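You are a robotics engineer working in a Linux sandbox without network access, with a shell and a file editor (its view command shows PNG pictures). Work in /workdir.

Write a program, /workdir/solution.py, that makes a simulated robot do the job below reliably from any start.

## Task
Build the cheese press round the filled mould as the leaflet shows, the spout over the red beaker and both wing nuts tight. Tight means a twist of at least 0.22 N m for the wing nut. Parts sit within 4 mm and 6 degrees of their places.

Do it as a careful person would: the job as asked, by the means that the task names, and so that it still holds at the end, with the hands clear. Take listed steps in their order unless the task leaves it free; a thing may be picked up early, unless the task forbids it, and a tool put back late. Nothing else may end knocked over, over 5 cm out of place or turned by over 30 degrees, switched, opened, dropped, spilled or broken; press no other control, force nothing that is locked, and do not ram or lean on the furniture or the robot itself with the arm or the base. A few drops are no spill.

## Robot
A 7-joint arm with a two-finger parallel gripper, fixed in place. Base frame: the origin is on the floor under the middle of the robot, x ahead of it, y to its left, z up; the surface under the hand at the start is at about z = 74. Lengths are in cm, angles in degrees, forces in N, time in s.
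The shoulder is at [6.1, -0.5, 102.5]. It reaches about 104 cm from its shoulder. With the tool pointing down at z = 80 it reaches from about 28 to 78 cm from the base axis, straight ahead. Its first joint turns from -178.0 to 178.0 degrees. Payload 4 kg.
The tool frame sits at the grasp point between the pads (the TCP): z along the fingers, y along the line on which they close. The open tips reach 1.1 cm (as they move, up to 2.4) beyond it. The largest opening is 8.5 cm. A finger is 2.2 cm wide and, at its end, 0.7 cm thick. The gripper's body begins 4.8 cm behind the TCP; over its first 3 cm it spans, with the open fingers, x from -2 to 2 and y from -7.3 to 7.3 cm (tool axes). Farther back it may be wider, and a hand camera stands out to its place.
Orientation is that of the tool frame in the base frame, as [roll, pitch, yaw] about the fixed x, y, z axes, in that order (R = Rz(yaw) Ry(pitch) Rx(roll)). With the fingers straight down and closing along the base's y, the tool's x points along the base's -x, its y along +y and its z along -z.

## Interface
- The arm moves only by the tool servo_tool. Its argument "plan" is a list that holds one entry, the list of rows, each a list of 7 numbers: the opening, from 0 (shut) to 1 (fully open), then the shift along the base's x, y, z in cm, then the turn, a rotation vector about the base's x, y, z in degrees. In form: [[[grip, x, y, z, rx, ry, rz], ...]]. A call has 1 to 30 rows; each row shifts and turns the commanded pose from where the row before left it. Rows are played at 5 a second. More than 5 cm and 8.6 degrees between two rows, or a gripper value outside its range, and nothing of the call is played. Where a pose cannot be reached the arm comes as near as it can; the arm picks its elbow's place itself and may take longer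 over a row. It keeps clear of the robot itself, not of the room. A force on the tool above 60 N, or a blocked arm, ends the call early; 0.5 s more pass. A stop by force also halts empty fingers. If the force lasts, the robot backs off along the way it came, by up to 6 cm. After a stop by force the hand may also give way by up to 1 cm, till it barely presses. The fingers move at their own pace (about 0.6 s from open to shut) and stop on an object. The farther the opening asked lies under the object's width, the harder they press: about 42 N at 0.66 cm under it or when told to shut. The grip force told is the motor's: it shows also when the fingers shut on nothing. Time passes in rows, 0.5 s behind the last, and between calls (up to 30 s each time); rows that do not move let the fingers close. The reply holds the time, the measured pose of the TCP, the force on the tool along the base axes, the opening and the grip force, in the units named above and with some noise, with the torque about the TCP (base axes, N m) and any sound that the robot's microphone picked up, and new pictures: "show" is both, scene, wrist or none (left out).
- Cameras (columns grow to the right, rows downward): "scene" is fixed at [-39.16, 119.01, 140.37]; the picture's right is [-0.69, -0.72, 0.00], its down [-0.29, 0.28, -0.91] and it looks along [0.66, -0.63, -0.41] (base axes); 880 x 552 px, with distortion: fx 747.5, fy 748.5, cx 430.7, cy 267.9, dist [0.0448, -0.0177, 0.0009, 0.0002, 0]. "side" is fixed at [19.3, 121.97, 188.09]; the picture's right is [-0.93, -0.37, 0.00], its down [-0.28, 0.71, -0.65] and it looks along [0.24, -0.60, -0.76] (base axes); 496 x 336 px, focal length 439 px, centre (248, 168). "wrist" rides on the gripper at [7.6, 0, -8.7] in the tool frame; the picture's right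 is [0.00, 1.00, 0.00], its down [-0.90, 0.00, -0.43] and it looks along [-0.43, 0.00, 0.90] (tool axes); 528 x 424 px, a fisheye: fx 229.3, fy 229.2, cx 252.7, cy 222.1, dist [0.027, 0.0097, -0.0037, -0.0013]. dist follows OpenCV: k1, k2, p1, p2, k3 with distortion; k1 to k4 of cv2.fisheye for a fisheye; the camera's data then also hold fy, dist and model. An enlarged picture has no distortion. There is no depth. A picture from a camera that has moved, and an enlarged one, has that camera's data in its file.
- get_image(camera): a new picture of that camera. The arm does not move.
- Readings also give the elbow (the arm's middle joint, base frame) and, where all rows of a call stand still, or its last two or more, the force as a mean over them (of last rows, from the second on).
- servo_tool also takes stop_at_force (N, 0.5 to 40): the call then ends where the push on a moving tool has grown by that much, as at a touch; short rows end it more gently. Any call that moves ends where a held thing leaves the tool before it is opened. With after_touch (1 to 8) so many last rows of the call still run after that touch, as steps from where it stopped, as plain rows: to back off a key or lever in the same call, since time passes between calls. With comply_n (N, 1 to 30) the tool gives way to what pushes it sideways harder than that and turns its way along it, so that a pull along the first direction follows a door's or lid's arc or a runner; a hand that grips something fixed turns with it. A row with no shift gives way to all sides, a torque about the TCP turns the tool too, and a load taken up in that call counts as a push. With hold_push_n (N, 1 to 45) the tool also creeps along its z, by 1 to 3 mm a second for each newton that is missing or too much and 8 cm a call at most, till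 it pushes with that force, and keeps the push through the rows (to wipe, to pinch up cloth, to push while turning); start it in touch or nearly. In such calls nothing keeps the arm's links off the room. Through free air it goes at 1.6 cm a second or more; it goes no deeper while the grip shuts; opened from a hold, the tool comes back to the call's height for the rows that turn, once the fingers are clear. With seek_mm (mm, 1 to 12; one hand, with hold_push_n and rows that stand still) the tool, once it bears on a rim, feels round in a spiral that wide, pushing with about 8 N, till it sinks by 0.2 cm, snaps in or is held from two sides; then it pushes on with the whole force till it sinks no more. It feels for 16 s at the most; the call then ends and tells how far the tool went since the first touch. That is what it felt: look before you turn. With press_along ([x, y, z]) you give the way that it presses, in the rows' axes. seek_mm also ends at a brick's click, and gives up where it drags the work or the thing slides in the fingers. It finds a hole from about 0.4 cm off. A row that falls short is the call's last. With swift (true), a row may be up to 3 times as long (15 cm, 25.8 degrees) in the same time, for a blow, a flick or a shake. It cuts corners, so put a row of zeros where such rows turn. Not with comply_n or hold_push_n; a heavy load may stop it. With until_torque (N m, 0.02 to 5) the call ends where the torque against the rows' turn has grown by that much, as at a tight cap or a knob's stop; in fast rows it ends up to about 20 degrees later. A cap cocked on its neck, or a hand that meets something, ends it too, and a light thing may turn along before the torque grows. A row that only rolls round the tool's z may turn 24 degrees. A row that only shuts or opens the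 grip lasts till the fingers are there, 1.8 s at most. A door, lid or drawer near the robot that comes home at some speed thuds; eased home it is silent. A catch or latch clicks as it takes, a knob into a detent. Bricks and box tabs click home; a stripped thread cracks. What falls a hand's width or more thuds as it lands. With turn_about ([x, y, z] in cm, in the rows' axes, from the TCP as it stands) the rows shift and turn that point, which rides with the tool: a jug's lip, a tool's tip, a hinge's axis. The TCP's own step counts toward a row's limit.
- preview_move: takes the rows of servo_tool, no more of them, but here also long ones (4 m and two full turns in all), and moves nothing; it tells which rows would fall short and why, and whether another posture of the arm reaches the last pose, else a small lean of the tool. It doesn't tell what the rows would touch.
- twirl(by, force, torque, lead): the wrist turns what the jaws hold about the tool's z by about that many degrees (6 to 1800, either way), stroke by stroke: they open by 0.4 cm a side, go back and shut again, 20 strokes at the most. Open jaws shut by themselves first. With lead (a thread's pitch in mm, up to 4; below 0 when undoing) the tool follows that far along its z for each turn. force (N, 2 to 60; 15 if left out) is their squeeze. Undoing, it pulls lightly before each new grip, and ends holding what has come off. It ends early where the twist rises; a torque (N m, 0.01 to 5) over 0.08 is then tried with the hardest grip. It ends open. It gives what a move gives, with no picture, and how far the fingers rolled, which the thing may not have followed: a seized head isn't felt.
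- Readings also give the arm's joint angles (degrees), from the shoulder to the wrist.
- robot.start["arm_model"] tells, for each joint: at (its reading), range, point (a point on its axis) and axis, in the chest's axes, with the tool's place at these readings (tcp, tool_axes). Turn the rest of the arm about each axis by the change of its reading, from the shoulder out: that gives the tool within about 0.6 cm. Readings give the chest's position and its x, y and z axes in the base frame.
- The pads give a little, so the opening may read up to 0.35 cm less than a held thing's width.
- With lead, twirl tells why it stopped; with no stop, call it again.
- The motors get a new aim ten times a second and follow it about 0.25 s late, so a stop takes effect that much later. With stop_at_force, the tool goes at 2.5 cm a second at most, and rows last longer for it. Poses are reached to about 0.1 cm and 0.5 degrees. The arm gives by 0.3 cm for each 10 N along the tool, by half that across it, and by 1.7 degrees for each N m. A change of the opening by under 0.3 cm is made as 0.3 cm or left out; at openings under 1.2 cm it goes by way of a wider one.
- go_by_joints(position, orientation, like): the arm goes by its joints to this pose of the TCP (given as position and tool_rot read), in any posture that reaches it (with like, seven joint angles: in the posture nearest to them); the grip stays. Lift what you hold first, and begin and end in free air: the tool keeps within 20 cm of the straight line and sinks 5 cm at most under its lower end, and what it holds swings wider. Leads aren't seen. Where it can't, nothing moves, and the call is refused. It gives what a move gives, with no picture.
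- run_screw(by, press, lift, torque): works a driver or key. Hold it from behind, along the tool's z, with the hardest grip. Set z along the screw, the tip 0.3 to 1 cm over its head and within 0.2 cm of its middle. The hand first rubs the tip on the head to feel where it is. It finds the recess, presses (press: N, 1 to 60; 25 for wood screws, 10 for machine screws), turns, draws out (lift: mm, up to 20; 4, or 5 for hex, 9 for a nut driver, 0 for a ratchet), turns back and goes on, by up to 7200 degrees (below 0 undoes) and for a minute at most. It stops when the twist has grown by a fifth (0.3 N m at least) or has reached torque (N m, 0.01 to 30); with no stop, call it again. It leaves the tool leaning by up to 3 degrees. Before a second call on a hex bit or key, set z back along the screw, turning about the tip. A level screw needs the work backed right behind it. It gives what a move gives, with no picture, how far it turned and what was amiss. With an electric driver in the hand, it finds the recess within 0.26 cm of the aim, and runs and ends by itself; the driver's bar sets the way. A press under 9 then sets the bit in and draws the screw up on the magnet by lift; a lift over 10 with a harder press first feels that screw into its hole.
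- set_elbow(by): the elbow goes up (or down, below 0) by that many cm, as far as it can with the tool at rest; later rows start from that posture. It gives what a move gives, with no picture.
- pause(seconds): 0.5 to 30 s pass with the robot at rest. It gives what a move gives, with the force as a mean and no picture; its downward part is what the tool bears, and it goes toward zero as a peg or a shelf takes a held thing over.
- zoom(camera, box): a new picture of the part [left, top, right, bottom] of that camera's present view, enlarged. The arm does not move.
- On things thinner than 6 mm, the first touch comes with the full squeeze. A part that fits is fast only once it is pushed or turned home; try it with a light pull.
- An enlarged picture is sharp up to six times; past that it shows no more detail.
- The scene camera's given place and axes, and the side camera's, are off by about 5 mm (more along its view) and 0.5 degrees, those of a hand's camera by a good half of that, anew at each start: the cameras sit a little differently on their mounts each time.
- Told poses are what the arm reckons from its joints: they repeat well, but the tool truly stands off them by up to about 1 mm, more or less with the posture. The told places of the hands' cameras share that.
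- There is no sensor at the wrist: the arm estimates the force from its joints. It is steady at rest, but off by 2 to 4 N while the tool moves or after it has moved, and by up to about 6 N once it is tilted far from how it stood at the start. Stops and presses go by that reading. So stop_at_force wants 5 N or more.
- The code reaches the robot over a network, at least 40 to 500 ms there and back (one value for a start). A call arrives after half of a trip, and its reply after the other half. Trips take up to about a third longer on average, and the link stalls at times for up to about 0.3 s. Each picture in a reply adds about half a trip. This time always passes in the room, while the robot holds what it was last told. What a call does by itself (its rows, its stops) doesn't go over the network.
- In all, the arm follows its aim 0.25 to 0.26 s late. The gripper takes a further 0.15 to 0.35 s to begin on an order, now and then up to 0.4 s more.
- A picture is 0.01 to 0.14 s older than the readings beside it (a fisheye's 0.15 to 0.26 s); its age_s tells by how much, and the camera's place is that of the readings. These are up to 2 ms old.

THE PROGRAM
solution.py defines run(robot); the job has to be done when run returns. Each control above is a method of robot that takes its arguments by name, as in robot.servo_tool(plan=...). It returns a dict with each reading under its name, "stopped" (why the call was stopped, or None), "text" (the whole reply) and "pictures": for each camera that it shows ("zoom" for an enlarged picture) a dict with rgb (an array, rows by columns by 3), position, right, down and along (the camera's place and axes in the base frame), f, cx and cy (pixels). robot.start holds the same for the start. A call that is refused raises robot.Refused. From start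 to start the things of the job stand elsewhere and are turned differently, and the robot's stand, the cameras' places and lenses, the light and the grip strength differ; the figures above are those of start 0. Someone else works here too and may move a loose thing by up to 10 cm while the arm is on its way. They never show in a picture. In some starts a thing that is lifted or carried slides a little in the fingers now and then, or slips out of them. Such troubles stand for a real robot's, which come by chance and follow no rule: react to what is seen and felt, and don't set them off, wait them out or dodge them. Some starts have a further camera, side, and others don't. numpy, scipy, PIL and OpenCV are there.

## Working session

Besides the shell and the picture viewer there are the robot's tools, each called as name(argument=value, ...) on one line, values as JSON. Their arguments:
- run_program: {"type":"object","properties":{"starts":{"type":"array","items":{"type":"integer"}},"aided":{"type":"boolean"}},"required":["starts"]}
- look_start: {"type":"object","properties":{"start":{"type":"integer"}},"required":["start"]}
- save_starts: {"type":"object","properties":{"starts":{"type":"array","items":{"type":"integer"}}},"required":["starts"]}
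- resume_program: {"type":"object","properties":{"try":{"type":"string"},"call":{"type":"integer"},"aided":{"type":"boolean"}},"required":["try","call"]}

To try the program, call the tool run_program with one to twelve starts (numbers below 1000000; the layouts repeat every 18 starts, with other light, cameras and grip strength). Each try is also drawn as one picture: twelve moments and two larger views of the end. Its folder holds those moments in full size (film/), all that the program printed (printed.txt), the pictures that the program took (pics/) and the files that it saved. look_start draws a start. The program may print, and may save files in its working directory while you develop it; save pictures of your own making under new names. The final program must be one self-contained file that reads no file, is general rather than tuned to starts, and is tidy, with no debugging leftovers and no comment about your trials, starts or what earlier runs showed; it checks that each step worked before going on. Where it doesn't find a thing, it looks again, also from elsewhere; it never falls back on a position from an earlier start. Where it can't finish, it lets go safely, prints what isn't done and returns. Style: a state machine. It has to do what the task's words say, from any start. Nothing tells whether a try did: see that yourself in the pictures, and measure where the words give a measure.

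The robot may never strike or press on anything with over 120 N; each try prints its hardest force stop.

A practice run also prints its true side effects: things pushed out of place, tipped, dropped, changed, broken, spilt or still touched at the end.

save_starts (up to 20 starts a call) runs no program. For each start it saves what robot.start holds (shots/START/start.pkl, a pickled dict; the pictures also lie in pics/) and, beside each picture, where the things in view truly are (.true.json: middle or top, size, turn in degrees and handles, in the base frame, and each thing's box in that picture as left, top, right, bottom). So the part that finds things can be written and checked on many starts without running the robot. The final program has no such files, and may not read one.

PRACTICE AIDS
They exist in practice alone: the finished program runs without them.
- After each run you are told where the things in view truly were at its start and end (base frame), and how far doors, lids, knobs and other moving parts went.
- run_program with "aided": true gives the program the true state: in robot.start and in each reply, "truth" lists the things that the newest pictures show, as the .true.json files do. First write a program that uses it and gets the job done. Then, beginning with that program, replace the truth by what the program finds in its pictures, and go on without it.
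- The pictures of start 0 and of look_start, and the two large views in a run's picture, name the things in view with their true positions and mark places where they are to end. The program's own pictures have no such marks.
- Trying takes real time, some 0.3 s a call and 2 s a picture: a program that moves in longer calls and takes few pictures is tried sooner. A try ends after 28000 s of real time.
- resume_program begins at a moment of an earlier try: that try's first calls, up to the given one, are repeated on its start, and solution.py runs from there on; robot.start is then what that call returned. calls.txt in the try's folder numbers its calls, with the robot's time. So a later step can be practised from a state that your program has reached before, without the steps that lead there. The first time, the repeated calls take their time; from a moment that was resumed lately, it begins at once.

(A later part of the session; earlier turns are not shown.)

run_program(starts=[80,81,84,89,72,76,78,82,85,86,87,88])

```text
start 80: the program ran to its end; ended at 1478 s after 801 calls; force stops 0; side effects: none; picture: runs/029_start80/film.png
truly, at the start (base frame, cm): cheese press base middle [45.6, 29.1, 85.6], turned -88.0 degrees; whey beaker middle [48.5, 65.6, 75.8], turned 70.0 degrees; whey pan middle [49.6, 52.6, 75.1], turned -85.0 degrees; draining plate middle [43.5, 80.9, 76.1], turned -31.0 degrees; filled cheese mould middle [31.3, 51.5, 77.3], turned 89.0 degrees; cheese follower middle [63.4, -11.2, 75.8], turned 104.0 degrees; pusher block middle [27.8, 61.9, 75.7], turned -159.0 degrees; pressure bar middle [46.5, 11.0, 74.9], turned 0.0 degrees; top bar middle [70.7, 12.1, 74.8], turned 96.0 degrees; gauge rod middle [44.0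, -3.2, 79.4], turned -67.0 degrees; spring cup middle [54.9, -1.7, 74.6], turned 24.0 degrees; press spring middle [25.8, -5.5, 75.8], turned 62.0 degrees; thick washer middle [43.2, -19.5, 74.4], turned 48.0 degrees; spring cup middle [30.5, -13.6, 74.6], turned 160.0 degrees; press spring middle [31.1, -6.8, 75.8], turned -42.0 degrees; thick washer middle [26.0, -20.6, 74.4], turned 20.0 degrees
truly, at the end (base frame, cm): cheese press base middle [45.7, 29.1, 85.6], turned -88.0 degrees; whey beaker middle [37.3, 28.9, 76.7], turned -2.0 degrees; whey pan middle [47.7, 29.1, 79.4], turned -88.0 degrees; draining plate middle [49.5, 29.3, 80.7], turned -88.0 degrees; filled cheese mould middle [49.5, 29.4, 82.6], turned 46.0 degrees; cheese follower middle [49.6, 29.4, 85.3], turned 151.0 degrees; pusher block middle [49.6, 29.4, 86.4], turned 124.0 degrees; pressure bar middle [49.4, 29.1, 89.0], turned 91.0 degrees; top bar middle [49.4, 29.1, 94.6], turned 92.0 degrees; gauge rod middle [49.4, 29.2, 93.0], turned 19.0 degrees; spring cup middle [49.1, 39.1, 90.4], turned 14.0 degrees; press spring middle [49.7, 19.2, 92.0], turned 97.0 degrees; thick washer middle [49.1, 39.1, 95.7], turned -155.0 degrees; spring cup middle [49.7, 19.2, 90.5], turned -47.0 degrees; press spring middle [49.1, 39.1, 91.9], turned 132.0 degrees; thick washer middle [49.6, 19.2, 95.8], turned -172.0 degrees
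The press is built; the wing nuts withstood 0.43 0.47 N m.

start 81: the program ran to its end; ended at 1376 s after 875 calls; force stops 0; side effects: none; picture: runs/029_start81/film.png
truly, at the start (base frame, cm): cheese press base middle [69.0, 14.1, 85.6], turned -88.0 degrees; whey beaker middle [66.0, 63.9, 75.8], turned -77.0 degrees; whey pan middle [71.2, 43.1, 75.1], turned -88.0 degrees; draining plate middle [48.1, 53.8, 76.1], turned -122.0 degrees; filled cheese mould middle [50.4, 35.4, 77.3], turned -83.0 degrees; cheese follower middle [92.4, -22.3, 75.8], turned 104.0 degrees; pusher block middle [48.5, 4.7, 75.7], turned 150.0 degrees; pressure bar middle [61.3, -4.7, 74.9], turned 3.0 degrees; top bar middle [66.5, -11.4, 74.8], turned 1.0 degrees; gauge rod middle [68.1, -20.6, 79.4], turned -118.0 degrees; spring cup middle [74.0, -34.3, 74.6], turned -48.0 degrees; press spring middle [49.1, -18.0, 75.8], turned -18.0 degrees; thick washer middle [50.4, -12.0, 74.4], turned 97.0 degrees; spring cup middle [65.4, -29.2, 74.6], turned -23.0 degrees; press spring middle [51.4, -27.7, 75.8], turned -177.0 degrees; thick washer middle [55.7, -26.4, 74.4], turned -126.0 degrees
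truly, at the end (base frame, cm): cheese press base middle [69.0, 14.2, 85.6], turned -88.0 degrees; whey beaker middle [60.7, 14.0, 76.7], turned -137.0 degrees; whey pan middle [71.0, 14.4, 79.4], turned -87.0 degrees; draining plate middle [72.8, 14.5, 80.7], turned 92.0 degrees; filled cheese mould middle [72.7, 14.4, 82.6], turned -96.0 degrees; cheese follower middle [72.8, 14.5, 85.3], turned 107.0 degrees; pusher block middle [72.8, 14.5, 86.4], turned -120.0 degrees; pressure bar middle [72.7, 14.3, 89.0], turned 92.0 degrees; top bar middle [72.7, 14.3, 94.6], turned 92.0 degrees; gauge rod middle [72.6, 14.3, 93.0], turned -88.0 degrees; spring cup middle [72.4, 24.3, 90.4], turned -16.0 degrees; press spring middle [73.0, 4.4, 92.0], turned 79.0 degrees; thick washer middle [73.0, 4.3, 95.8], turned 45.0 degrees; spring cup middle [73.0, 4.3, 90.5], turned -35.0 degrees; press spring middle [72.3, 24.3, 91.9], turned 175.0 degrees; thick washer middle [72.4, 24.3, 95.7], turned -34.0 degrees
The press is built; the wing nuts withstood 0.46 0.34 N m.

start 84: the program ran to its end; ended at 1685 s after 919 calls; force stops 0; side effects: none; picture: runs/029_start84/film.png
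truly, at the start (base frame, cm): cheese press base middle [58.0, 28.8, 85.6], turned -86.0 degrees; whey beaker middle [65.9, 67.0, 75.8], turned 16.0 degrees; whey pan middle [62.4, 53.2, 75.1], turned -91.0 degrees; draining plate middle [50.2, 71.6, 76.1], turned -163.0 degrees; filled cheese mould middle [45.1, 53.0, 77.3], turned -88.0 degrees; cheese follower middle [69.5, -12.8, 75.8], turned -13.0 degrees; pusher block middle [37.2, 29.1, 75.7], turned -78.0 degrees; pressure bar middle [58.3, 10.6, 74.9], turned 1.0 degrees; top bar middle [54.6, 3.3, 74.8], turned 0.0 degrees; gauge rod middle [56.8, -4.5, 79.4], turned -107.0 degrees; spring cup middle [56.3, -18.6, 74.6], turned 20.0 degrees; press spring middle [46.8, -3.3, 75.8], turned 99.0 degrees; thick washer middle [42.1, -6.9, 74.4], turned 45.0 degrees; spring cup middle [45.3, -12.9, 74.6], turned 139.0 degrees; press spring middle [42.1, 9.8, 75.8], turned 157.0 degrees; thick washer middle [39.0, -16.2, 74.4], turned 168.0 degrees
truly, at the end (base frame, cm): cheese press base middle [58.1, 28.9, 85.6], turned -86.0 degrees; whey beaker middle [49.8, 28.3, 76.7], turned -42.0 degrees; whey pan middle [60.2, 28.8, 79.4], turned -85.0 degrees; draining plate middle [62.0, 29.1, 80.7], turned 94.0 degrees; filled cheese mould middle [62.0, 29.1, 82.6], turned -115.0 degrees; cheese follower middle [62.0, 29.1, 85.3], turned 50.0 degrees; pusher block middle [62.0, 29.2, 86.4], turned -161.0 degrees; pressure bar middle [61.8, 29.1, 89.0], turned 94.0 degrees; top bar middle [61.8, 29.0, 94.6], turned 94.0 degrees; gauge rod middle [61.7, 29.1, 93.0], turned -68.0 degrees; spring cup middle [61.1, 39.0, 90.4], turned 9.0 degrees; press spring middle [61.1, 39.0, 91.9], turned -134.0 degrees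; thick washer middle [61.1, 39.1, 95.7], turned -6.0 degrees; spring cup middle [62.5, 19.2, 90.5], turned 95.0 degrees; press spring middle [62.5, 19.3, 92.0], turned 72.0 degrees; thick washer middle [62.5, 19.2, 95.8], turned 131.0 degrees
The press is built; the wing nuts withstood 0.54 0.39 N m.

start 89: the program ran to its end; ended at 1383 s after 824 calls; force stops 0; side effects: none; picture: runs/029_start89/film.png
truly, at the start (base frame, cm): cheese press base middle [62.0, 19.4, 85.6], turned -89.0 degrees; whey beaker middle [72.7, 65.7, 75.8], turned 177.0 degrees; whey pan middle [65.6, 43.5, 75.1], turned -81.0 degrees; draining plate middle [53.3, 69.0, 76.1], turned 94.0 degrees; filled cheese mould middle [45.5, 42.3, 77.3], turned -97.0 degrees; cheese follower middle [54.5, -32.7, 75.8], turned 135.0 degrees; pusher block middle [44.3, 29.0, 75.7], turned -60.0 degrees; pressure bar middle [58.5, 0.8, 74.9], turned -2.0 degrees; top bar middle [72.1, -6.5, 74.8], turned 176.0 degrees; gauge rod middle [61.5, -16.3, 79.4], turned -83.0 degrees; spring cup middle [47.4, -18.5, 74.6], turned -90.0 degrees; press spring middle [52.7, -11.0, 75.8], turned -83.0 degrees; thick washer middle [40.2, 0.7, 74.4], turned -137.0 degrees; spring cup middle [42.1, -27.0, 74.6], turned -147.0 degrees; press spring middle [80.8, -13.7, 75.8], turned 30.0 degrees; thick washer middle [67.5, -13.1, 74.4], turned 47.0 degrees
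truly, at the end (base frame, cm): cheese press base middle [62.0, 19.5, 85.6], turned -89.0 degrees; whey beaker middle [53.6, 19.3, 76.7], turned 101.0 degrees; whey pan middle [64.0, 19.3, 79.4], turned -89.0 degrees; draining plate middle [65.8, 19.3, 80.7], turned 90.0 degrees; filled cheese mould middle [65.8, 19.2, 82.6], turned -125.0 degrees; cheese follower middle [65.8, 19.2, 85.3], turned -133.0 degrees; pusher block middle [65.8, 19.2, 86.4], turned -133.0 degrees; pressure bar middle [65.7, 19.5, 89.0], turned 91.0 degrees; top bar middle [65.7, 19.5, 94.6], turned -89.0 degrees; gauge rod middle [65.8, 19.6, 93.0], turned -29.0 degrees; spring cup middle [65.5, 29.5, 90.4], turned 45.0 degrees; press spring middle [65.9, 9.6, 92.0], turned -122.0 degrees; thick washer middle [65.8, 9.5, 95.8], turned -24.0 degrees; spring cup middle [65.8, 9.5, 90.5], turned 169.0 degrees; press spring middle [65.5, 29.5, 91.9], turned 64.0 degrees; thick washer middle [65.5, 29.5, 95.7], turned 100.0 degrees
The press is built; the wing nuts withstood 0.45 0.55 N m.

start 72: the program ran to its end; ended at 1426 s after 791 calls; force stops 0; side effects: none; picture: runs/029_start72/film.png
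truly, at the start (base frame, cm): cheese press base middle [60.7, 25.0, 85.6], turned -90.0 degrees; whey beaker middle [69.4, 65.6, 75.8], turned 132.0 degrees; whey pan middle [66.9, 49.0, 75.1], turned -101.0 degrees; draining plate middle [48.8, 71.6, 76.1], turned 101.0 degrees; filled cheese mould middle [47.0, 49.7, 77.3], turned -81.0 degrees; cheese follower middle [76.9, -19.0, 75.8], turned 71.0 degrees; pusher block middle [44.0, 37.8, 75.7], turned -153.0 degrees; pressure bar middle [70.8, 5.7, 74.9], turned 3.0 degrees; top bar middle [62.7, -0.7, 74.8], turned 0.0 degrees; gauge rod middle [64.2, -10.9, 79.4], turned -57.0 degrees; spring cup middle [52.1, -27.1, 74.6], turned 26.0 degrees; press spring middle [78.3, -1.4, 75.8], turned 45.0 degrees; thick washer middle [48.6, 6.5, 74.4], turned 59.0 degrees; spring cup middle [42.0, 0.5, 74.6], turned 151.0 degrees; press spring middle [54.2, -12.3, 75.8], turned 55.0 degrees; thick washer middle [41.7, 15.7, 74.4], turned 171.0 degrees
truly, at the end (base frame, cm): cheese press base middle [60.8, 25.1, 85.6], turned -90.0 degrees; whey beaker middle [52.5, 25.1, 76.7], turned 42.0 degrees; whey pan middle [62.9, 24.9, 79.4], turned -90.0 degrees; draining plate middle [64.7, 24.9, 80.7], turned 89.0 degrees; filled cheese mould middle [64.8, 24.8, 82.6], turned -112.0 degrees; cheese follower middle [64.8, 24.8, 85.3], turned 116.0 degrees; pusher block middle [64.8, 24.8, 86.4], turned -135.0 degrees; pressure bar middle [64.6, 25.0, 89.0], turned 90.0 degrees; top bar middle [64.5, 25.1, 94.5], turned 90.0 degrees; gauge rod middle [64.6, 25.0, 93.0], turned -20.0 degrees; spring cup middle [64.6, 35.0, 90.4], turned 146.0 degrees; press spring middle [64.5, 35.0, 91.9], turned 108.0 degrees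; thick washer middle [64.5, 35.1, 95.7], turned 160.0 degrees; spring cup middle [64.5, 15.1, 90.5], turned 76.0 degrees; press spring middle [64.4, 15.1, 92.0], turned 153.0 degrees; thick washer middle [64.5, 15.0, 95.8], turned -108.0 degrees
The press is built; the wing nuts withstood 0.60 0.38 N m.

start 76: the program ran to its end; ended at 1688 s after 942 calls; force stops 0; side effects: cp gauge is still touched; picture: runs/029_start76/film.png
truly, at the start (base frame, cm): cheese press base middle [58.7, 24.6, 85.6], turned -88.0 degrees; whey beaker middle [67.4, 71.5, 75.8], turned 54.0 degrees; whey pan middle [68.1, 53.4, 75.1], turned 132.0 degrees; draining plate middle [45.5, 69.3, 76.1], turned 40.0 degrees; filled cheese mould middle [43.1, 49.6, 77.3], turned -87.0 degrees; cheese follower middle [71.8, -17.4, 75.8], turned 171.0 degrees; pusher block middle [40.6, 24.3, 75.7], turned -121.0 degrees; pressure bar middle [56.1, 6.6, 74.9], turned 1.0 degrees; top bar middle [62.2, -1.9, 74.8], turned -4.0 degrees; gauge rod middle [53.4, -14.2, 79.4], turned -77.0 degrees; spring cup middle [38.1, -13.9, 74.6], turned 160.0 degrees; press spring middle [63.7, -8.1, 75.8], turned -50.0 degrees; thick washer middle [48.1, -26.0, 74.4], turned 155.0 degrees; spring cup middle [62.6, -29.1, 74.6], turned -167.0 degrees; press spring middle [41.2, -22.7, 75.8], turned 147.0 degrees; thick washer middle [37.2, 12.1, 74.4], turned 71.0 degrees
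truly, at the end (base frame, cm): cheese press base middle [58.8, 24.6, 85.6], turned -88.0 degrees; whey beaker middle [50.4, 24.2, 76.7], turned -16.0 degrees; whey pan middle [60.9, 24.7, 79.4], turned -91.0 degrees; draining plate middle [62.8, 24.8, 80.7], turned -88.0 degrees; filled cheese mould middle [62.8, 24.9, 82.6], turned -113.0 degrees; cheese follower middle [62.9, 24.9, 85.3], turned -156.0 degrees; pusher block middle [62.9, 24.9, 86.4], turned -60.0 degrees; pressure bar middle [62.5, 24.7, 89.0], turned 92.0 degrees; top bar middle [62.5, 24.7, 94.5], turned 92.0 degrees; gauge rod middle [64.1, 24.0, 101.7], turned -173.0 degrees; spring cup middle [62.9, 14.7, 90.5], turned -61.0 degrees; press spring middle [62.0, 34.6, 91.9], turned 36.0 degrees; thick washer middle [62.1, 34.7, 95.7], turned -81.0 degrees; spring cup middle [62.1, 34.7, 90.4], turned -149.0 degrees; press spring middle [63.0, 14.8, 92.0], turned -84.0 degrees; thick washer middle [63.0, 14.7, 95.8], turned -26.0 degrees

start 78: the program ran to its end; ended at 1485 s after 769 calls; force stops 0; side effects: none; picture: runs/029_start78/film.png
truly, at the start (base frame, cm): cheese press base middle [66.1, 16.3, 85.6], turned -94.0 degrees; whey beaker middle [82.7, 42.5, 75.8], turned -156.0 degrees; whey pan middle [68.6, 40.9, 75.1], turned -90.0 degrees; draining plate middle [59.7, 59.5, 76.1], turned -166.0 degrees; filled cheese mould middle [52.2, 39.1, 77.3], turned 101.0 degrees; cheese follower middle [79.4, -29.5, 75.8], turned 33.0 degrees; pusher block middle [46.2, 15.1, 75.7], turned -79.0 degrees; pressure bar middle [63.8, -4.6, 74.9], turned 5.0 degrees; top bar middle [64.2, -12.7, 74.8], turned -3.0 degrees; gauge rod middle [64.2, -22.6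, 79.4], turned -98.0 degrees; spring cup middle [64.3, -35.1, 74.6], turned -134.0 degrees; press spring middle [57.1, -24.5, 75.8], turned 147.0 degrees; thick washer middle [70.3, -19.3, 74.4], turned -136.0 degrees; spring cup middle [57.5, -37.2, 74.6], turned 157.0 degrees; press spring middle [45.3, -16.8, 75.8], turned 138.0 degrees; thick washer middle [52.1, -26.9, 74.4], turned 119.0 degrees
truly, at the end (base frame, cm): cheese press base middle [66.2, 16.3, 85.6], turned -93.0 degrees; whey beaker middle [57.8, 16.7, 76.7], turned 155.0 degrees; whey pan middle [68.2, 16.2, 79.4], turned -93.0 degrees; draining plate middle [70.0, 16.2, 80.7], turned 86.0 degrees; filled cheese mould middle [70.1, 16.2, 82.6], turned 80.0 degrees; cheese follower middle [70.0, 16.2, 85.3], turned 61.0 degrees; pusher block middle [70.0, 16.3, 86.4], turned -87.0 degrees; pressure bar middle [69.9, 16.0, 89.0], turned 86.0 degrees; top bar middle [69.9, 16.0, 94.6], turned 86.0 degrees; gauge rod middle [69.9, 16.1, 93.0], turned -64.0 degrees; spring cup middle [70.5, 26.0, 90.4], turned -78.0 degrees; press spring middle [70.5, 25.9, 91.9], turned 159.0 degrees; thick washer middle [69.2, 6.0, 95.8], turned -100.0 degrees; spring cup middle [69.3, 6.0, 90.5], turned -116.0 degrees; press spring middle [69.3, 6.0, 92.0], turned -99.0 degrees; thick washer middle [70.5, 26.0, 95.7], turned -127.0 degrees
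The press is built; the wing nuts withstood 0.47 0.44 N m.

start 82: the program ran to its end; ended at 1462 s after 710 calls; force stops 0; side effects: none; picture: runs/029_start82/film.png
truly, at the start (base frame, cm): cheese press base middle [60.9, 18.6, 85.6], turned -87.0 degrees; whey beaker middle [67.9, 68.3, 75.8], turned 75.0 degrees; whey pan middle [66.9, 50.3, 75.1], turned -101.0 degrees; draining plate middle [45.2, 63.6, 76.1], turned -164.0 degrees; filled cheese mould middle [46.4, 42.6, 77.3], turned -78.0 degrees; cheese follower middle [79.5, -17.8, 75.8], turned -128.0 degrees; pusher block middle [42.0, 29.1, 75.7], turned -88.0 degrees; pressure bar middle [63.1, 0.2, 74.9], turned 1.0 degrees; top bar middle [61.5, -6.5, 74.8], turned 0.0 degrees; gauge rod middle [65.6, -16.5, 79.4], turned -81.0 degrees; spring cup middle [79.3, -2.6, 74.6], turned -115.0 degrees; press spring middle [59.3, -33.8, 75.8], turned -125.0 degrees; thick washer middle [43.8, 4.4, 74.4], turned 118.0 degrees; spring cup middle [67.0, -25.3, 74.6], turned 66.0 degrees; press spring middle [55.3, -25.3, 75.8], turned -164.0 degrees; thick washer middle [46.9, -13.3, 74.4], turned -77.0 degrees
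truly, at the end (base frame, cm): cheese press base middle [61.1, 18.6, 85.6], turned -87.0 degrees; whey beaker middle [52.7, 18.2, 76.7], turned 2.0 degrees; whey pan middle [63.0, 18.7, 79.4], turned -86.0 degrees; draining plate middle [64.6, 18.9, 80.7], turned 93.0 degrees; filled cheese mould middle [64.6, 18.9, 82.6], turned -91.0 degrees; cheese follower middle [64.7, 18.9, 85.3], turned -96.0 degrees; pusher block middle [64.6, 18.9, 86.4], turned -119.0 degrees; pressure bar middle [64.8, 18.7, 89.0], turned 93.0 degrees; top bar middle [64.8, 18.8, 94.6], turned 92.0 degrees; gauge rod middle [64.9, 18.8, 93.0], turned -41.0 degrees; spring cup middle [64.3, 28.7, 90.5], turned -54.0 degrees; press spring middle [64.3, 28.7, 92.0], turned -99.0 degrees; thick washer middle [65.2, 8.8, 95.8], turned -156.0 degrees; spring cup middle [65.3, 8.8, 90.5], turned 113.0 degrees; press spring middle [65.2, 8.8, 92.0], turned -79.0 degrees; thick washer middle [64.3, 28.7, 95.8], turned -112.0 degrees
The press is built; the wing nuts withstood 0.74 0.55 N m.

start 85: the program ran to its end; ended at 1240 s after 752 calls; force stops 0; side effects: none; picture: runs/029_start85/film.png
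truly, at the start (base frame, cm): cheese press base middle [60.6, 14.9, 85.6], turned -92.0 degrees; whey beaker middle [61.5, 57.8, 75.8], turned 20.0 degrees; whey pan middle [62.5, 41.9, 75.1], turned -99.0 degrees; draining plate middle [44.2, 62.9, 76.1], turned -72.0 degrees; filled cheese mould middle [43.2, 45.3, 77.3], turned -110.0 degrees; cheese follower middle [73.7, -32.2, 75.8], turned -170.0 degrees; pusher block middle [41.9, 16.1, 75.7], turned -169.0 degrees; pressure bar middle [58.0, -3.7, 74.9], turned 1.0 degrees; top bar middle [50.1, -12.0, 74.8], turned -5.0 degrees; gauge rod middle [54.2, -21.1, 79.4], turned -93.0 degrees; spring cup middle [39.0, 4.4, 74.6], turned -92.0 degrees; press spring middle [64.2, -23.7, 75.8], turned 165.0 degrees; thick washer middle [39.7, -20.2, 74.4], turned -10.0 degrees; spring cup middle [77.3, -5.0, 74.6], turned -159.0 degrees; press spring middle [54.6, -32.8, 75.8], turned 68.0 degrees; thick washer middle [48.1, -37.5, 74.4], turned 10.0 degrees
truly, at the end (base frame, cm): cheese press base middle [60.6, 14.9, 85.6], turned -92.0 degrees; whey beaker middle [52.3, 15.2, 76.7], turned -45.0 degrees; whey pan middle [62.6, 14.8, 79.4], turned -92.0 degrees; draining plate middle [64.1, 14.8, 80.7], turned 88.0 degrees; filled cheese mould middle [64.1, 14.8, 82.6], turned -141.0 degrees; cheese follower middle [64.1, 14.8, 85.3], turned -125.0 degrees; pusher block middle [64.0, 14.9, 86.4], turned -94.0 degrees; pressure bar middle [64.3, 14.7, 89.0], turned 88.0 degrees; top bar middle [64.3, 14.7, 94.5], turned 88.0 degrees; gauge rod middle [64.4, 14.8, 93.0], turned -61.0 degrees; spring cup middle [64.0, 4.8, 90.5], turned 162.0 degrees; press spring middle [64.7, 24.7, 91.9], turned -98.0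 degrees; thick washer middle [64.0, 4.7, 95.8], turned 112.0 degrees; spring cup middle [64.7, 24.7, 90.4], turned -161.0 degrees; press spring middle [63.9, 4.8, 92.0], turned 148.0 degrees; thick washer middle [64.6, 24.8, 95.7], turned 140.0 degrees
The press is built; the wing nuts withstood 0.45 0.51 N m.

start 86: the program ran to its end; ended at 1279 s after 769 calls; force stops 0; side effects: none; picture: runs/029_start86/film.png
truly, at the start (base frame, cm): cheese press base middle [56.6, 24.6, 85.6], turned -86.0 degrees; whey beaker middle [58.8, 64.0, 75.8], turned -9.0 degrees; whey pan middle [64.0, 51.3, 75.1], turned -93.0 degrees; draining plate middle [43.7, 69.4, 76.1], turned -54.0 degrees; filled cheese mould middle [40.6, 48.0, 77.3], turned -112.0 degrees; cheese follower middle [76.2, -14.8, 75.8], turned 105.0 degrees; pusher block middle [37.8, 28.3, 75.7], turned 119.0 degrees; pressure bar middle [56.5, 6.0, 74.9], turned 0.0 degrees; top bar middle [53.4, -0.6, 74.8], turned -179.0 degrees; gauge rod middle [60.0, -10.6, 79.4], turned -112.0 degrees; spring cup middle [34.8, -2.2, 74.6], turned -151.0 degrees; press spring middle [39.6, 6.6, 75.8], turned -114.0 degrees; thick washer middle [45.5, -9.2, 74.4], turned -135.0 degrees; spring cup middle [37.8, -23.7, 74.6], turned 126.0 degrees; press spring middle [43.9, -24.7, 75.8], turned -81.0 degrees; thick washer middle [47.1, -19.7, 74.4], turned 90.0 degrees
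truly, at the end (base frame, cm): cheese press base middle [56.6, 24.6, 85.6], turned -86.0 degrees; whey beaker middle [48.3, 24.0, 76.7], turned -68.0 degrees; whey pan middle [58.6, 24.6, 79.4], turned -85.0 degrees; draining plate middle [60.4, 24.9, 80.7], turned -86.0 degrees; filled cheese mould middle [60.5, 24.9, 82.6], turned -137.0 degrees; cheese follower middle [60.5, 24.9, 85.3], turned 139.0 degrees; pusher block middle [60.5, 24.9, 86.4], turned 16.0 degrees; pressure bar middle [60.4, 24.8, 89.0], turned 94.0 degrees; top bar middle [60.3, 24.9, 94.5], turned -86.0 degrees; gauge rod middle [60.4, 24.9, 93.0], turned -86.0 degrees; spring cup middle [61.0, 14.9, 90.5], turned 124.0 degrees; press spring middle [60.9, 15.0, 92.0], turned -11.0 degrees; thick washer middle [61.0, 14.9, 95.8], turned 176.0 degrees; spring cup middle [59.6, 34.8, 90.4], turned -75.0 degrees; press spring middle [59.6, 34.7, 91.9], turned -82.0 degrees; thick washer middle [59.6, 34.8, 95.7], turned -138.0 degrees
The press is built; the wing nuts withstood 0.31 0.33 N m.

start 87: the program ran to its end; ended at 1628 s after 876 calls; force stops 0; side effects: none; picture: runs/029_start87/film.png
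truly, at the start (base frame, cm): cheese press base middle [71.2, 15.2, 85.6], turned -2.0 degrees; whey beaker middle [51.4, 47.1, 75.8], turned 43.0 degrees; whey pan middle [66.9, 41.9, 75.1], turned 93.0 degrees; draining plate middle [55.9, 64.2, 76.1], turned -78.0 degrees; filled cheese mould middle [47.3, 35.1, 77.3], turned 22.0 degrees; cheese follower middle [84.3, -16.5, 75.8], turned 23.0 degrees; pusher block middle [47.5, 21.0, 75.7], turned -92.0 degrees; pressure bar middle [55.4, -1.7, 74.9], turned -1.0 degrees; top bar middle [59.3, -10.2, 74.8], turned 2.0 degrees; gauge rod middle [65.6, -17.9, 79.4], turned -106.0 degrees; spring cup middle [72.8, -25.6, 74.6], turned -47.0 degrees; press spring middle [59.4, -35.1, 75.8], turned 26.0 degrees; thick washer middle [39.6, 7.2, 74.4], turned 105.0 degrees; spring cup middle [43.0, -20.1, 74.6], turned 160.0 degrees; press spring middle [54.2, -19.0, 75.8], turned 82.0 degrees; thick washer middle [54.1, -31.7, 74.4], turned -57.0 degrees
truly, at the end (base frame, cm): cheese press base middle [71.1, 15.2, 85.6], turned -2.0 degrees; whey beaker middle [70.8, 6.9, 76.7], turned 70.0 degrees; whey pan middle [71.1, 17.3, 79.4], turned -2.0 degrees; draining plate middle [71.2, 19.0, 80.7], turned -2.0 degrees; filled cheese mould middle [71.2, 19.1, 82.6], turned 5.0 degrees; cheese follower middle [71.2, 19.1, 85.3], turned 67.0 degrees; pusher block middle [71.3, 19.1, 86.4], turned -168.0 degrees; pressure bar middle [71.3, 19.0, 89.0], turned -3.0 degrees; top bar middle [71.4, 18.9, 94.5], turned -2.0 degrees; gauge rod middle [71.3, 18.9, 93.0], turned -76.0 degrees; spring cup middle [61.3, 19.3, 90.4], turned -20.0 degrees; press spring middle [61.3, 19.3, 91.9], turned 29.0 degrees; thick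 washer middle [81.2, 18.5, 95.8], turned 12.0 degrees; spring cup middle [81.3, 18.5, 90.5], turned -65.0 degrees; press spring middle [81.2, 18.4, 92.0], turned 48.0 degrees; thick washer middle [61.3, 19.3, 95.7], turned -41.0 degrees
The press is built; the wing nuts withstood 0.38 0.41 N m.

start 88: the program ran to its end; ended at 1212 s after 1217 calls; force stops 0; side effects: cp spring0 on the floor; picture: runs/029_start88/film.png
truly, at the start (base frame, cm): cheese press base middle [60.7, 20.0, 85.6], turned -90.0 degrees; whey beaker middle [80.7, 14.0, 75.8], turned 154.0 degrees; whey pan middle [68.4, 43.9, 75.1], turned -96.0 degrees; draining plate middle [51.9, 68.1, 76.1], turned 179.0 degrees; filled cheese mould middle [44.9, 43.9, 77.3], turned -13.0 degrees; cheese follower middle [62.4, -28.8, 75.8], turned 30.0 degrees; pusher block middle [43.3, 20.3, 75.7], turned -54.0 degrees; pressure bar middle [57.1, 0.1, 74.9], turned -3.0 degrees; top bar middle [61.5, -6.5, 74.8], turned 0.0 degrees; gauge rod middle [48.6, -13.5, 79.4], turned -103.0 degrees; spring cup middle [73.6, -15.0, 74.6], turned -10.0 degrees; press spring middle [40.5, -3.4, 75.8], turned 43.0 degrees; thick washer middle [55.0, -16.2, 74.4], turned 164.0 degrees; spring cup middle [43.4, -26.6, 74.6], turned 167.0 degrees; press spring middle [63.4, -14.1, 75.8], turned 63.0 degrees; thick washer middle [46.3, -31.8, 74.4], turned -124.0 degrees
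truly, at the end (base frame, cm): cheese press base middle [60.7, 20.0, 85.6], turned -90.0 degrees; whey beaker middle [52.4, 20.0, 76.7], turned 124.0 degrees; whey pan middle [62.8, 20.2, 79.4], turned -89.0 degrees; draining plate middle [64.5, 20.2, 80.8], turned 89.0 degrees; filled cheese mould middle [64.4, 20.3, 82.7], turned -29.0 degrees; cheese follower middle [64.4, 20.2, 85.4], turned 46.0 degrees; pusher block middle [64.5, 20.2, 86.5], turned -147.0 degrees; pressure bar middle [64.5, 20.0, 89.1], turned 90.0 degrees; top bar middle [61.6, -6.7, 74.8], turned 2.0 degrees; gauge rod middle [48.6, -13.5, 79.4], turned -103.0 degrees; spring cup middle [64.5, 30.0, 90.6], turned 66.0 degrees; press spring middle [2.3, 29.9, 1.0], turned 156.0 degrees; thick washer middle [55.0, -16.2, 74.4], turned 164.0 degrees; spring cup middle [64.5, 10.0, 90.6], turned -72.0 degrees; press spring middle [64.5, 29.9, 92.1], turned 159.0 degrees; thick washer middle [46.3, -31.8, 74.4], turned -124.0 degrees
Not done: spring, top bar, washer, washer, wing nut, wing nut, gauge rod - the last trouble: did not find the spring
```

```bash
cd /workdir && for s in 80 81 84 89 72 76 78 82 85 86 87 88; do echo "--- $s"; grep -a -E "SETBACK|STOP|INSPECT|SEARCH|SOUND|Traceback|Error|REBEND|GIVEUP" runs/029_start$s/log.txt | cut -c1-170 | head -14; done
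```

```text
--- 80
[816] SETBACK the wing nut is not where it was
[1199]   STOP stopped in row 11: the torque grew by the amount asked; the commanded pose is now the measured one [] [ 21.4  49.6 -54.1  56.1  38.   89.4 -19.4]
[1260]   STOP stopped in row 21: the torque grew by the amount asked; the commanded pose is now the measured one [] [ 19.3  52.8 -63.4  56.5  45.6  92.2  -2.9]
[1292]   STOP stopped in row 29: the held thing left the tool; the commanded pose is now the measured one [] [ 31.   43.1 -25.9  57.2  17.5  83.2 -16.7]
[1369]   STOP stopped in row 3: the torque grew by the amount asked; the commanded pose is now the measured one [] [ -3.4  32.6 -45.6  82.7  23.8  74.5  62.2]
--- 81
[617]   REBEND [ 40.   3.   6. 101.  -1.  51.   1.] [ 43.76  26.02 108.89] None
[1176]   STOP stopped in row 30: the held thing left the tool; the commanded pose is now the measured one [] [ 14.9  56.8 -48.5  40.9  60.3  87.2 -75.2]
[1244]   STOP stopped in row 3: the torque grew by the amount asked; the commanded pose is now the measured one [] [-23.4  60.7 -77.1  51.   55.9  83.8  13.5]
--- 84
[404] SETBACK the fingers missed the spring cup
[854]   STOP stopped in row 6: the held thing left the tool; the commanded pose is now the measured one [] [  1.2  26.7  -6.7 107.5   4.8  51.3   6.7]
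[854] SETBACK the arm was stopped on its way: stopped in row 6: the held thing left the tool; the commanded pose is now the measured one
[892] SETBACK the fingers missed the wing nut
[935] SETBACK the fingers missed the wing nut
[1516]   STOP stopped in row 5: the torque grew by the amount asked; the commanded pose is now the measured one [] [  5.2  62.6 -87.1  56.6  65.6  86.7  -1.7]
[1544]   STOP stopped in row 21: the torque grew by the amount asked; the commanded pose is now the measured one [] [ 23.2  47.2 -38.   55.4  37.8  72.7 -41.8]
[1564]   STOP stopped in row 10: the torque grew by the amount asked; the commanded pose is now the measured one [] [ -0.5  50.8 -53.   53.4  38.6  90.   35.9]
[1593]   STOP stopped in row 3: the torque grew by the amount asked; the commanded pose is now the measured one [] [ -1.7  52.9 -59.   52.8  43.1  92.2  59.4]
--- 89
[236] SETBACK the fingers missed the follower
[430] SETBACK the spring cup does not go into its place
[1252]   STOP stopped in row 22: the torque grew by the amount asked; the commanded pose is now the measured one [] [ 14.6  52.5 -42.6  44.1  37.9  85.6 -43.4]
[1258]   STOP stopped in row 2: the torque grew by the amount asked; the commanded pose is now the measured one [] [ 15.3  52.8 -41.8  43.3  37.7  86.3 -43.9]
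[1296]   STOP stopped in row 3: the torque grew by the amount asked; the commanded pose is now the measured one [] [-10.4  54.5 -60.3  49.6  45.1  93.8  61. ]
--- 72
[25]   REBEND [ 15.   3.   4. 101.   0.  51.   0.] [ 51.03   9.47 108.96] None
[217]   REBEND [ 19.   3.   1. 100.   0.  52.  -0.] [ 49.81  14.21 108.95] None
[1266]   STOP stopped in row 25: the torque grew by the amount asked; the commanded pose is now the measured one [] [ 15.3  57.5 -70.3  50.4  67.8  91.2 -67.2]
[1301]   STOP stopped in row 15: the torque grew by the amount asked; the commanded pose is now the measured one [] [ 12.1  46.1 -45.5  59.4  38.5  70.8 -25.1]
[1338]   STOP stopped in row 2: the torque grew by the amount asked; the commanded pose is now the measured one [] [ -4.9  54.  -58.8  50.1  44.1  93.2  61.2]
--- 76
[92]   STOP stopped in row 5: the held thing left the tool; the commanded pose is now the measured one [] [ 52.7  80.4  21.9  18.1 -22.6  40.9   1.3]
[92] SETBACK the arm was stopped on its way: stopped in row 5: the held thing left the tool; the commanded pose is now the measured one
[239] SETBACK the draining plate is not where it was
[1031]   STOP stopped in row 5: the held thing left the tool; the commanded pose is now the measured one [] [-26.1  69.7  -3.7  53.1 -40.7  84.3 128.8]
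[1031] SETBACK the arm was stopped on its way: stopped in row 5: the held thing left the tool; the commanded pose is now the measured one
[1146]   STOP stopped in row 12: the torque grew by the amount asked; the commanded pose is now the measured one [] [ 32.6  44.8  43.9  56.8 -29.4  88.1   9. ]
[1487]   STOP stopped in row 11: the held thing left the tool; the commanded pose is now the measured one [] [ 22.2  61.2 -53.4  26.6  45.8 101.4 -54.3]
[1530]   STOP stopped in row 2: the torque grew by the amount asked; the commanded pose is now the measured one [] [  3.4  43.8 -26.1  55.3  17.7  84.5  72.3]
[1611]   STOP stopped in row 5: the held thing left the tool; the commanded pose is now the measured one [] [-3.4 23.9 -3.2 93.9  3.  52.1 -5.6]
[1611] SETBACK the arm was stopped on its way: stopped in row 5: the held thing left the tool; the commanded pose is now the measured one
ValueError: zero-size array to reduction operation maximum which has no identity
--- 78
[237]   REBEND [ 22.   3.   3. 100.  -0.  52.   0.] [ 49.41  15.33 108.86] None
[1333]   STOP stopped in row 21: the torque grew by the amount asked; the commanded pose is now the measured one [] [  5.6  56.4 -61.3  48.3  58.   82.6 -43.3]
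[1376]   STOP stopped in row 2: the torque grew by the amount asked; the commanded pose is now the measured one [] [-10.3  62.2 -73.7  37.5  60.7 102.8  62.6]
--- 82
[1117]   STOP stopped in row 12: the torque grew by the amount asked; the commanded pose is now the measured one [] [ 18.3  56.8 -36.4  29.3  30.2  98.7 -13.9]
[1288]   STOP stopped in row 14: the torque grew by the amount asked; the commanded pose is now the measured one [] [ 15.3  58.5 -49.2  31.8  40.7  98.5 -63.1]
[1356]   STOP stopped in row 2: the torque grew by the amount asked; the commanded pose is now the measured one [] [ -5.   47.2 -35.2  51.9  25.1  87.2  70.2]
--- 85
[550] SETBACK the washer does not go into its place
[1084]   STOP stopped in row 21: the torque grew by the amount asked; the commanded pose is now the measured one [] [  7.5  59.8 -64.7  37.9  52.7  99.5   0.8]
[1114]   STOP stopped in row 30: the torque grew by the amount asked; the commanded pose is now the measured one [] [  7.7  58.9 -61.4  38.2  49.4  98.6 -27.7]
[1152]   STOP stopped in row 3: the torque grew by the amount asked; the commanded pose is now the measured one [] [-10.6  44.7 -36.2  57.4  24.9  84.6  66.7]
--- 86
[162] SETBACK the draining plate does not go into its place
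[196]   REBEND [ 39.   3.   9. 101.  -1.  51.   1.] [ 45.69  23.33 108.9 ] None
[1126]   STOP stopped in row 12: the held thing left the tool; the commanded pose is now the measured one [] [ 20.2  56.8 -50.8  37.1  40.5  96.5 -61.3]
[1166]   STOP stopped in row 11: the held thing left the tool; the commanded pose is now the measured one [] [  4.3  40.5 -23.3  60.8  15.3  81.4  40.4]
--- 87
[473] SETBACK the spring is not where it was
[658]   STOP stopped in row 10: the held thing left the tool; the commanded pose is now the measured one [] [-17.8  30.1  -9.2  96.9  -3.2  36.4  23.5]
[658]   SOUND heard: thud
[658] SETBACK the arm was stopped on its way: stopped in row 10: the held thing left the tool; the commanded pose is now the measured one
[962]   STOP stopped in row 9: the torque grew by the amount asked; the commanded pose is now the measured one [] [ 49.4  50.2  52.7  66.7 -19.3  41.4 -28.6]
[990]   STOP stopped in row 11: the torque grew by the amount asked; the commanded pose is now the measured one [] [ 43.6  50.6  37.2  57.4   5.   50.4 -54.2]
[1012]   STOP stopped in row 12: the torque grew by the amount asked; the commanded pose is now the measured one [] [ 40.8  55.9  32.8  44.2  11.3  64.4 -66.3]
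[1022]   STOP stopped in row 6: the torque grew by the amount asked; the commanded pose is now the measured one [] [  8.2  40.5 -10.3  72.3  14.8  26.1 -10.3]
[1070]   STOP stopped in row 6: the torque grew by the amount asked; the commanded pose is now the measured one [] [ 11.8  40.4  -5.9  72.1  15.3  26.4 -15.5]
[1397]   STOP stopped in row 11: the torque grew by the amount asked; the commanded pose is now the measured one [] [ -2.6  51.5 -58.9  55.9  41.9  90.9  30.1]
[1408]   STOP stopped in row 13: the held thing left the tool; the commanded pose is now the measured one [] [ 13.2  41.5 -13.5  57.5   9.1  81.9  10.7]
[1428]   STOP stopped in row 17: the torque grew by the amount asked; the commanded pose is now the measured one [] [ 25.4  41.   15.2  72.3  -2.2  26.5 -12.2]
[1436]   STOP stopped in row 8: the torque grew by the amount asked; the commanded pose is now the measured one [] [ 40.7  49.7  36.6  60.7  -0.2  42.7 -42.6]
[1454]   STOP stopped in row 9: the torque grew by the amount asked; the commanded pose is now the measured one [] [ -5.4  41.  -24.5  75.6   6.6  25.6  15.1]
--- 88
[178]   REBEND [ 28.   3.   4. 101.  -0.  51.   0.] [ 47.96  18.98 108.89] None
[298]   STOP stopped in row 6: the held thing left the tool; the commanded pose is now the measured one [] [-10.7  17.4 -13.  105.9   3.9  56.1  36.3]
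[298]   SOUND heard: thud
[298] SETBACK the arm was stopped on its way: stopped in row 6: the held thing left the tool; the commanded pose is now the measured one
[450] SETBACK the spring cup does not go into its place
[480] SETBACK the spring cup is not where it was
[645] SETBACK found no way to carry the spring
[712] SEARCH SEAT
[717] SETBACK did not find the spring
[784] SEARCH SEAT
[787] SETBACK did not find the spring
[853] SEARCH SEAT
[856] SETBACK did not find the spring
[924] SEARCH SEAT
```

```bash
cd /workdir && tail -60 runs/029_start76/log.txt | cut -c1-200
```

```text
[1582]   grip 3.5 4.47 23.9
[1586]   fit measure_nut wing nut #270 sup 0.71 [62.08 34.58 96.08] yaw 114.75 lean 0.7
[1586] K far lean 8 slope 0 z 22.116 | 0.10 F2 w4.47 N22 L0.2 | 0.24 F1 w4.47 N24 L-0.2 | 0.55 F2 w4.47 N24 L4.7 True
[1588] == gauge rod cost 0.1 tilt 10 az -17->18 lean 0>0 w1.6
[1595]      q [-16  28   0 102   0  40  -1] [-17  28   0 102   0  40  -1] 2
[1595]   fit approach gauge rod #271 sup 0.97 [ 53.29 -14.28  74.46] yaw -17.07 lean 0.0
[1602]   feel short 0.0 off mm [-0.51 -0.09  0.59] F [-3.8 -0.7 -0.3]
[1603]   grip 0.6 1.59 25.9
[1605]   fit measure_held gauge rod #272 sup 0.91 [ 53.21 -14.2   78.48] yaw -16.90 lean 0.7
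[1605]   fit measure_held gauge rod #272 sup 0.92 [ 53.21 -14.2   78.48] yaw -16.90 lean 0.7
[1605]     held d [0.09 0.01 0.04] [ 0.21 -0.71  0.04]
[1611]   STOP stopped in row 5: the held thing left the tool; the commanded pose is now the measured one [] [-3.4 23.9 -3.2 93.9  3.  52.1 -5.6]
[1611] SETBACK the arm was stopped on its way: stopped in row 5: the held thing left the tool; the commanded pose is now the measured one
[1611] RECOVER the arm was stopped on its way: stopped in row 5: the held thing left the tool; the commanded pose is now the measured one
[1620]      q [ 11   9 -15  94   4  52  -4] [24  8  0 95  0 52  0] 1
[1620]   fit fit_base base #273 sup 0.97 [62.37 24.68 73.96] yaw -87.40 lean 0.0
[1624]      q [-11  -9   5 111   1  52  -1] [-17  -9   0 112   0  52   1] 1
[1624]   fit add gauge rod #276 sup 0.24 [ 52.76 -14.07  74.46] yaw 12.47 lean 0.0
[1624]   found gauge holder [ 53.22 -14.2   73.96] yaw 12 lean 0 #275
[1624]   found gauge rod [55.67 -5.64 74.33] yaw 167 lean 87 #278
[1624] == gauge rod cost 10.3 tilt 2 az 257->30 lean 87>87 w1.6
[1639]      q [   9   44    8   89   -5   48 -103] [   5   44    0   89    2   48 -109] 1
[1639]   fit approach gauge rod #281 sup 0.76 [55.86 -5.73 74.33] yaw 167.08 lean 87.1
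[1646]   feel short 0.0 off mm [ 0.49 -0.48 -0.84] F [-5.8  0.8 -1.2]
[1648]   grip 0.6 1.59 24.1
[1650]   fit measure_held gauge rod #282 sup 0.76 [55.77 -5.76 78.21] yaw 166.81 lean 86.4
[1650]   fit measure_held gauge rod #282 sup 0.86 [55.81 -5.52 77.63] yaw 166.76 lean 84.2
[1650]     held d [ 0.01  0.01 -0.01] [-0.07 -3.04  0.62]
[1657]      q [-36  54 -31  75  27  54  31] [-20  50   0  77  -5  50  53] 1
[1657]   fit measure_held gauge rod #283 sup 0.86 [ 70.24 -13.57  78.39] yaw -59.89 lean 88.5
[1657]   fit measure_held gauge rod #283 sup 0.82 [ 70.25 -13.56  78.32] yaw -59.90 lean 87.9
[1657]     held d [-0.    0.   -0.02] [-0.05 -1.59  0.53]
[1659]   feel short 0.0 off mm [ 0.22 -0.05 -1.04] F [-3.4  0.5 -0.1]
[1662]   feel short 0.35 off mm [ 0.12 -0.15  3.46] F [-3.9  1.1  0.7]
[1665] == gauge rod cost 0.9 tilt 18 az 30->153 lean 87>0 w1.6
[1668]      q [-46  52 -37  86  23  38  37] [-26  46   0  88 -25  38  74] 1
[1668]   fit approach gauge rod #284 sup 0.71 [ 70.15 -13.62  74.33] yaw -59.61 lean 87.1
[1672]   feel short 0.0 off mm [ 0.21  0.11 -0.15] F [-4.1  0.1 -0.4]
[1674]   grip 0.6 1.56 25.8
[1676]   fit measure_held gauge rod #285 sup 0.78 [ 70.18 -13.54  78.07] yaw -59.43 lean 85.9
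[1676]   fit measure_held gauge rod #285 sup 0.73 [ 70.19 -13.54  78.02] yaw -59.44 lean 84.5
[1676]     held d [0.09 0.   0.07] [-0.03 -1.23  0.07]
[1688]      q [ 29  40 -35  92  92  85  56] [50 35  0 93 79 67 57] 2
[1688]   fit measure_held gauge rod #286 sup 0.79 [64.28 23.77 96.63] yaw 62.85 lean 1.0
[1688]   fit measure_held gauge rod #286 sup 0.84 [64.31 23.75 96.62] yaw 62.85 lean 1.9
[1688]     held d [ 0.13 -0.    0.03] [-0.02 -2.46  0.06]
[1688] se(self.close_up(points[seen]), before, 0.8, 0.1)
                                  ~~~~~~~~~~~~~^^^^^^^^^^^^^^
  File "solution.py", line 1346, in close_up
    return self.arm.look_at(points, max(1.5, 6 - np.ptp(points, axis=0).max() / 2))
                                                 ~~~~~~^^^^^^^^^^^^^^^^
    return _methods._ptp(a, axis=axis, out=out, **kwargs)
           ~~~~~~~~~~~~~^^^^^^^^^^^^^^^^^^^^^^^^^^^^^^^^^
    umr_maximum(a, axis, None, out, keepdims),
    ~~~~~~~~~~~^^^^^^^^^^^^^^^^^^^^^^^^^^^^^^
ValueError: zero-size array to reduction operation maximum which has no identity

[1688] cpu 142.94
```

```bash
cd /workdir && grep -a -n -E "==|SETBACK|found|STOP|feel|UNCLEAR|RECOVER" runs/029_start88/log.txt | awk -F'[][]' '$2>=280 && $2<=720' | cut -c1-150 | grep -a -v -E "found (top bar|washer|gauge|wing)" | head -70
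```

```text
149:[292]   feel short 0.0 off mm [ 0.15 -0.12 -0.54] F [-0.1 -1.8  0. ]
154:[298]   STOP stopped in row 6: the held thing left the tool; the commanded pose is now the measured one [] [-10.7  17.4 -13.  105.9   3.9  56.1  3
156:[298] SETBACK the arm was stopped on its way: stopped in row 6: the held thing left the tool; the commanded pose is now the measured one
157:[298] RECOVER the arm was stopped on its way: stopped in row 6: the held thing left the tool; the commanded pose is now the measured one
161:[309]   found pressure bar [49.23  0.04 73.95] yaw 9 lean 0 #79
166:[309]   found spring cup [ 43.56 -26.55  73.95] yaw -1 lean 0 #84
167:[309]   found spring [ 63.57 -13.92  73.95] yaw -2 lean 0 #85
170:[309]   found spring cup [ 73.76 -14.86  73.95] yaw 0 lean 0 #90
185:[370] == pressure bar cost 0.9 tilt 2 az 9->90 lean 0>0 w4.0
188:[380]   feel short 0.0 off mm [-0.53  0.13 -0.41] F [ 0.8 -0.8 -0.1]
200:[398]   feel short 0.0 off mm [ 0.39 -0.14  0.51] F [-0.2 -1.2 -0.8]
201:[406]   feel short 0.0 off mm [ 0.19 -0.74 -0.09] F [-0.9 -1.4  0. ]
203:[410] == spring cup cost 0.5 tilt 26 az -45->30 lean 0>0 w3.0
206:[424]   feel short 0.0 off mm [-0.03 -0.22 -0.45] F [-0.9 -3.5  0.6]
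218:[443]   feel short 0.0 off mm [0.05 0.21 0.57] F [-1.5 -2.3  0. ]
219:[448]   feel short 3.82 off mm [ 0.85  0.31 38.17] F [-1.4 -4.1 -0.8]
220:[450] SETBACK the spring cup does not go into its place
221:[450] RECOVER the spring cup does not go into its place
229:[462]   feel short 0.0 off mm [ 0.1   0.4  -0.24] F [-1.8 -3.3 -0.2]
230:[468]   feel short 0.0 off mm [-0.2   0.21 -1.33] F [-1.7 -3.6  0.2]
232:[472] == spring cup cost 1.4 tilt 18 az 254->15 lean 0>0 w3.0
235:[480] SETBACK the spring cup is not where it was
236:[480] RECOVER the spring cup is not where it was
240:[496]   found spring cup [ 43.58 -26.58  73.95] yaw 0 lean 0 #163
246:[496]   found spring [ 63.6  -13.99  73.95] yaw -1 lean 0 #172
262:[560] == spring cup cost 1.4 tilt 18 az 255->15 lean 0>0 w3.0
265:[576]   feel short 0.0 off mm [-0.11  0.19 -0.33] F [ 0.9 -2.6  0.2]
277:[594]   feel short 0.0 off mm [0.05 0.11 1.32] F [-0.3 -3.3  0.7]
278:[600]   feel short 0.0 off mm [-0.15  0.11 -0.48] F [-1.  -3.4  1.8]
280:[604] == spring cost 0.8 tilt 26 az -61->30 lean 0>0 w2.2
283:[616]   feel short 0.0 off mm [-0.23 -0.32  0.22] F [-0.3 -2.7  0.1]
295:[636]   feel short 0.0 off mm [ 0.35 -0.38  0.62] F [-0.7 -3.3  0.2]
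296:[641]   feel short 0.0 off mm [0.25 0.22 0.22] F [-0.7 -3.9  1.2]
298:[645] SETBACK found no way to carry the spring
299:[645] RECOVER found no way to carry the spring
327:[717] SETBACK did not find the spring
328:[717] RECOVER did not find the spring
```

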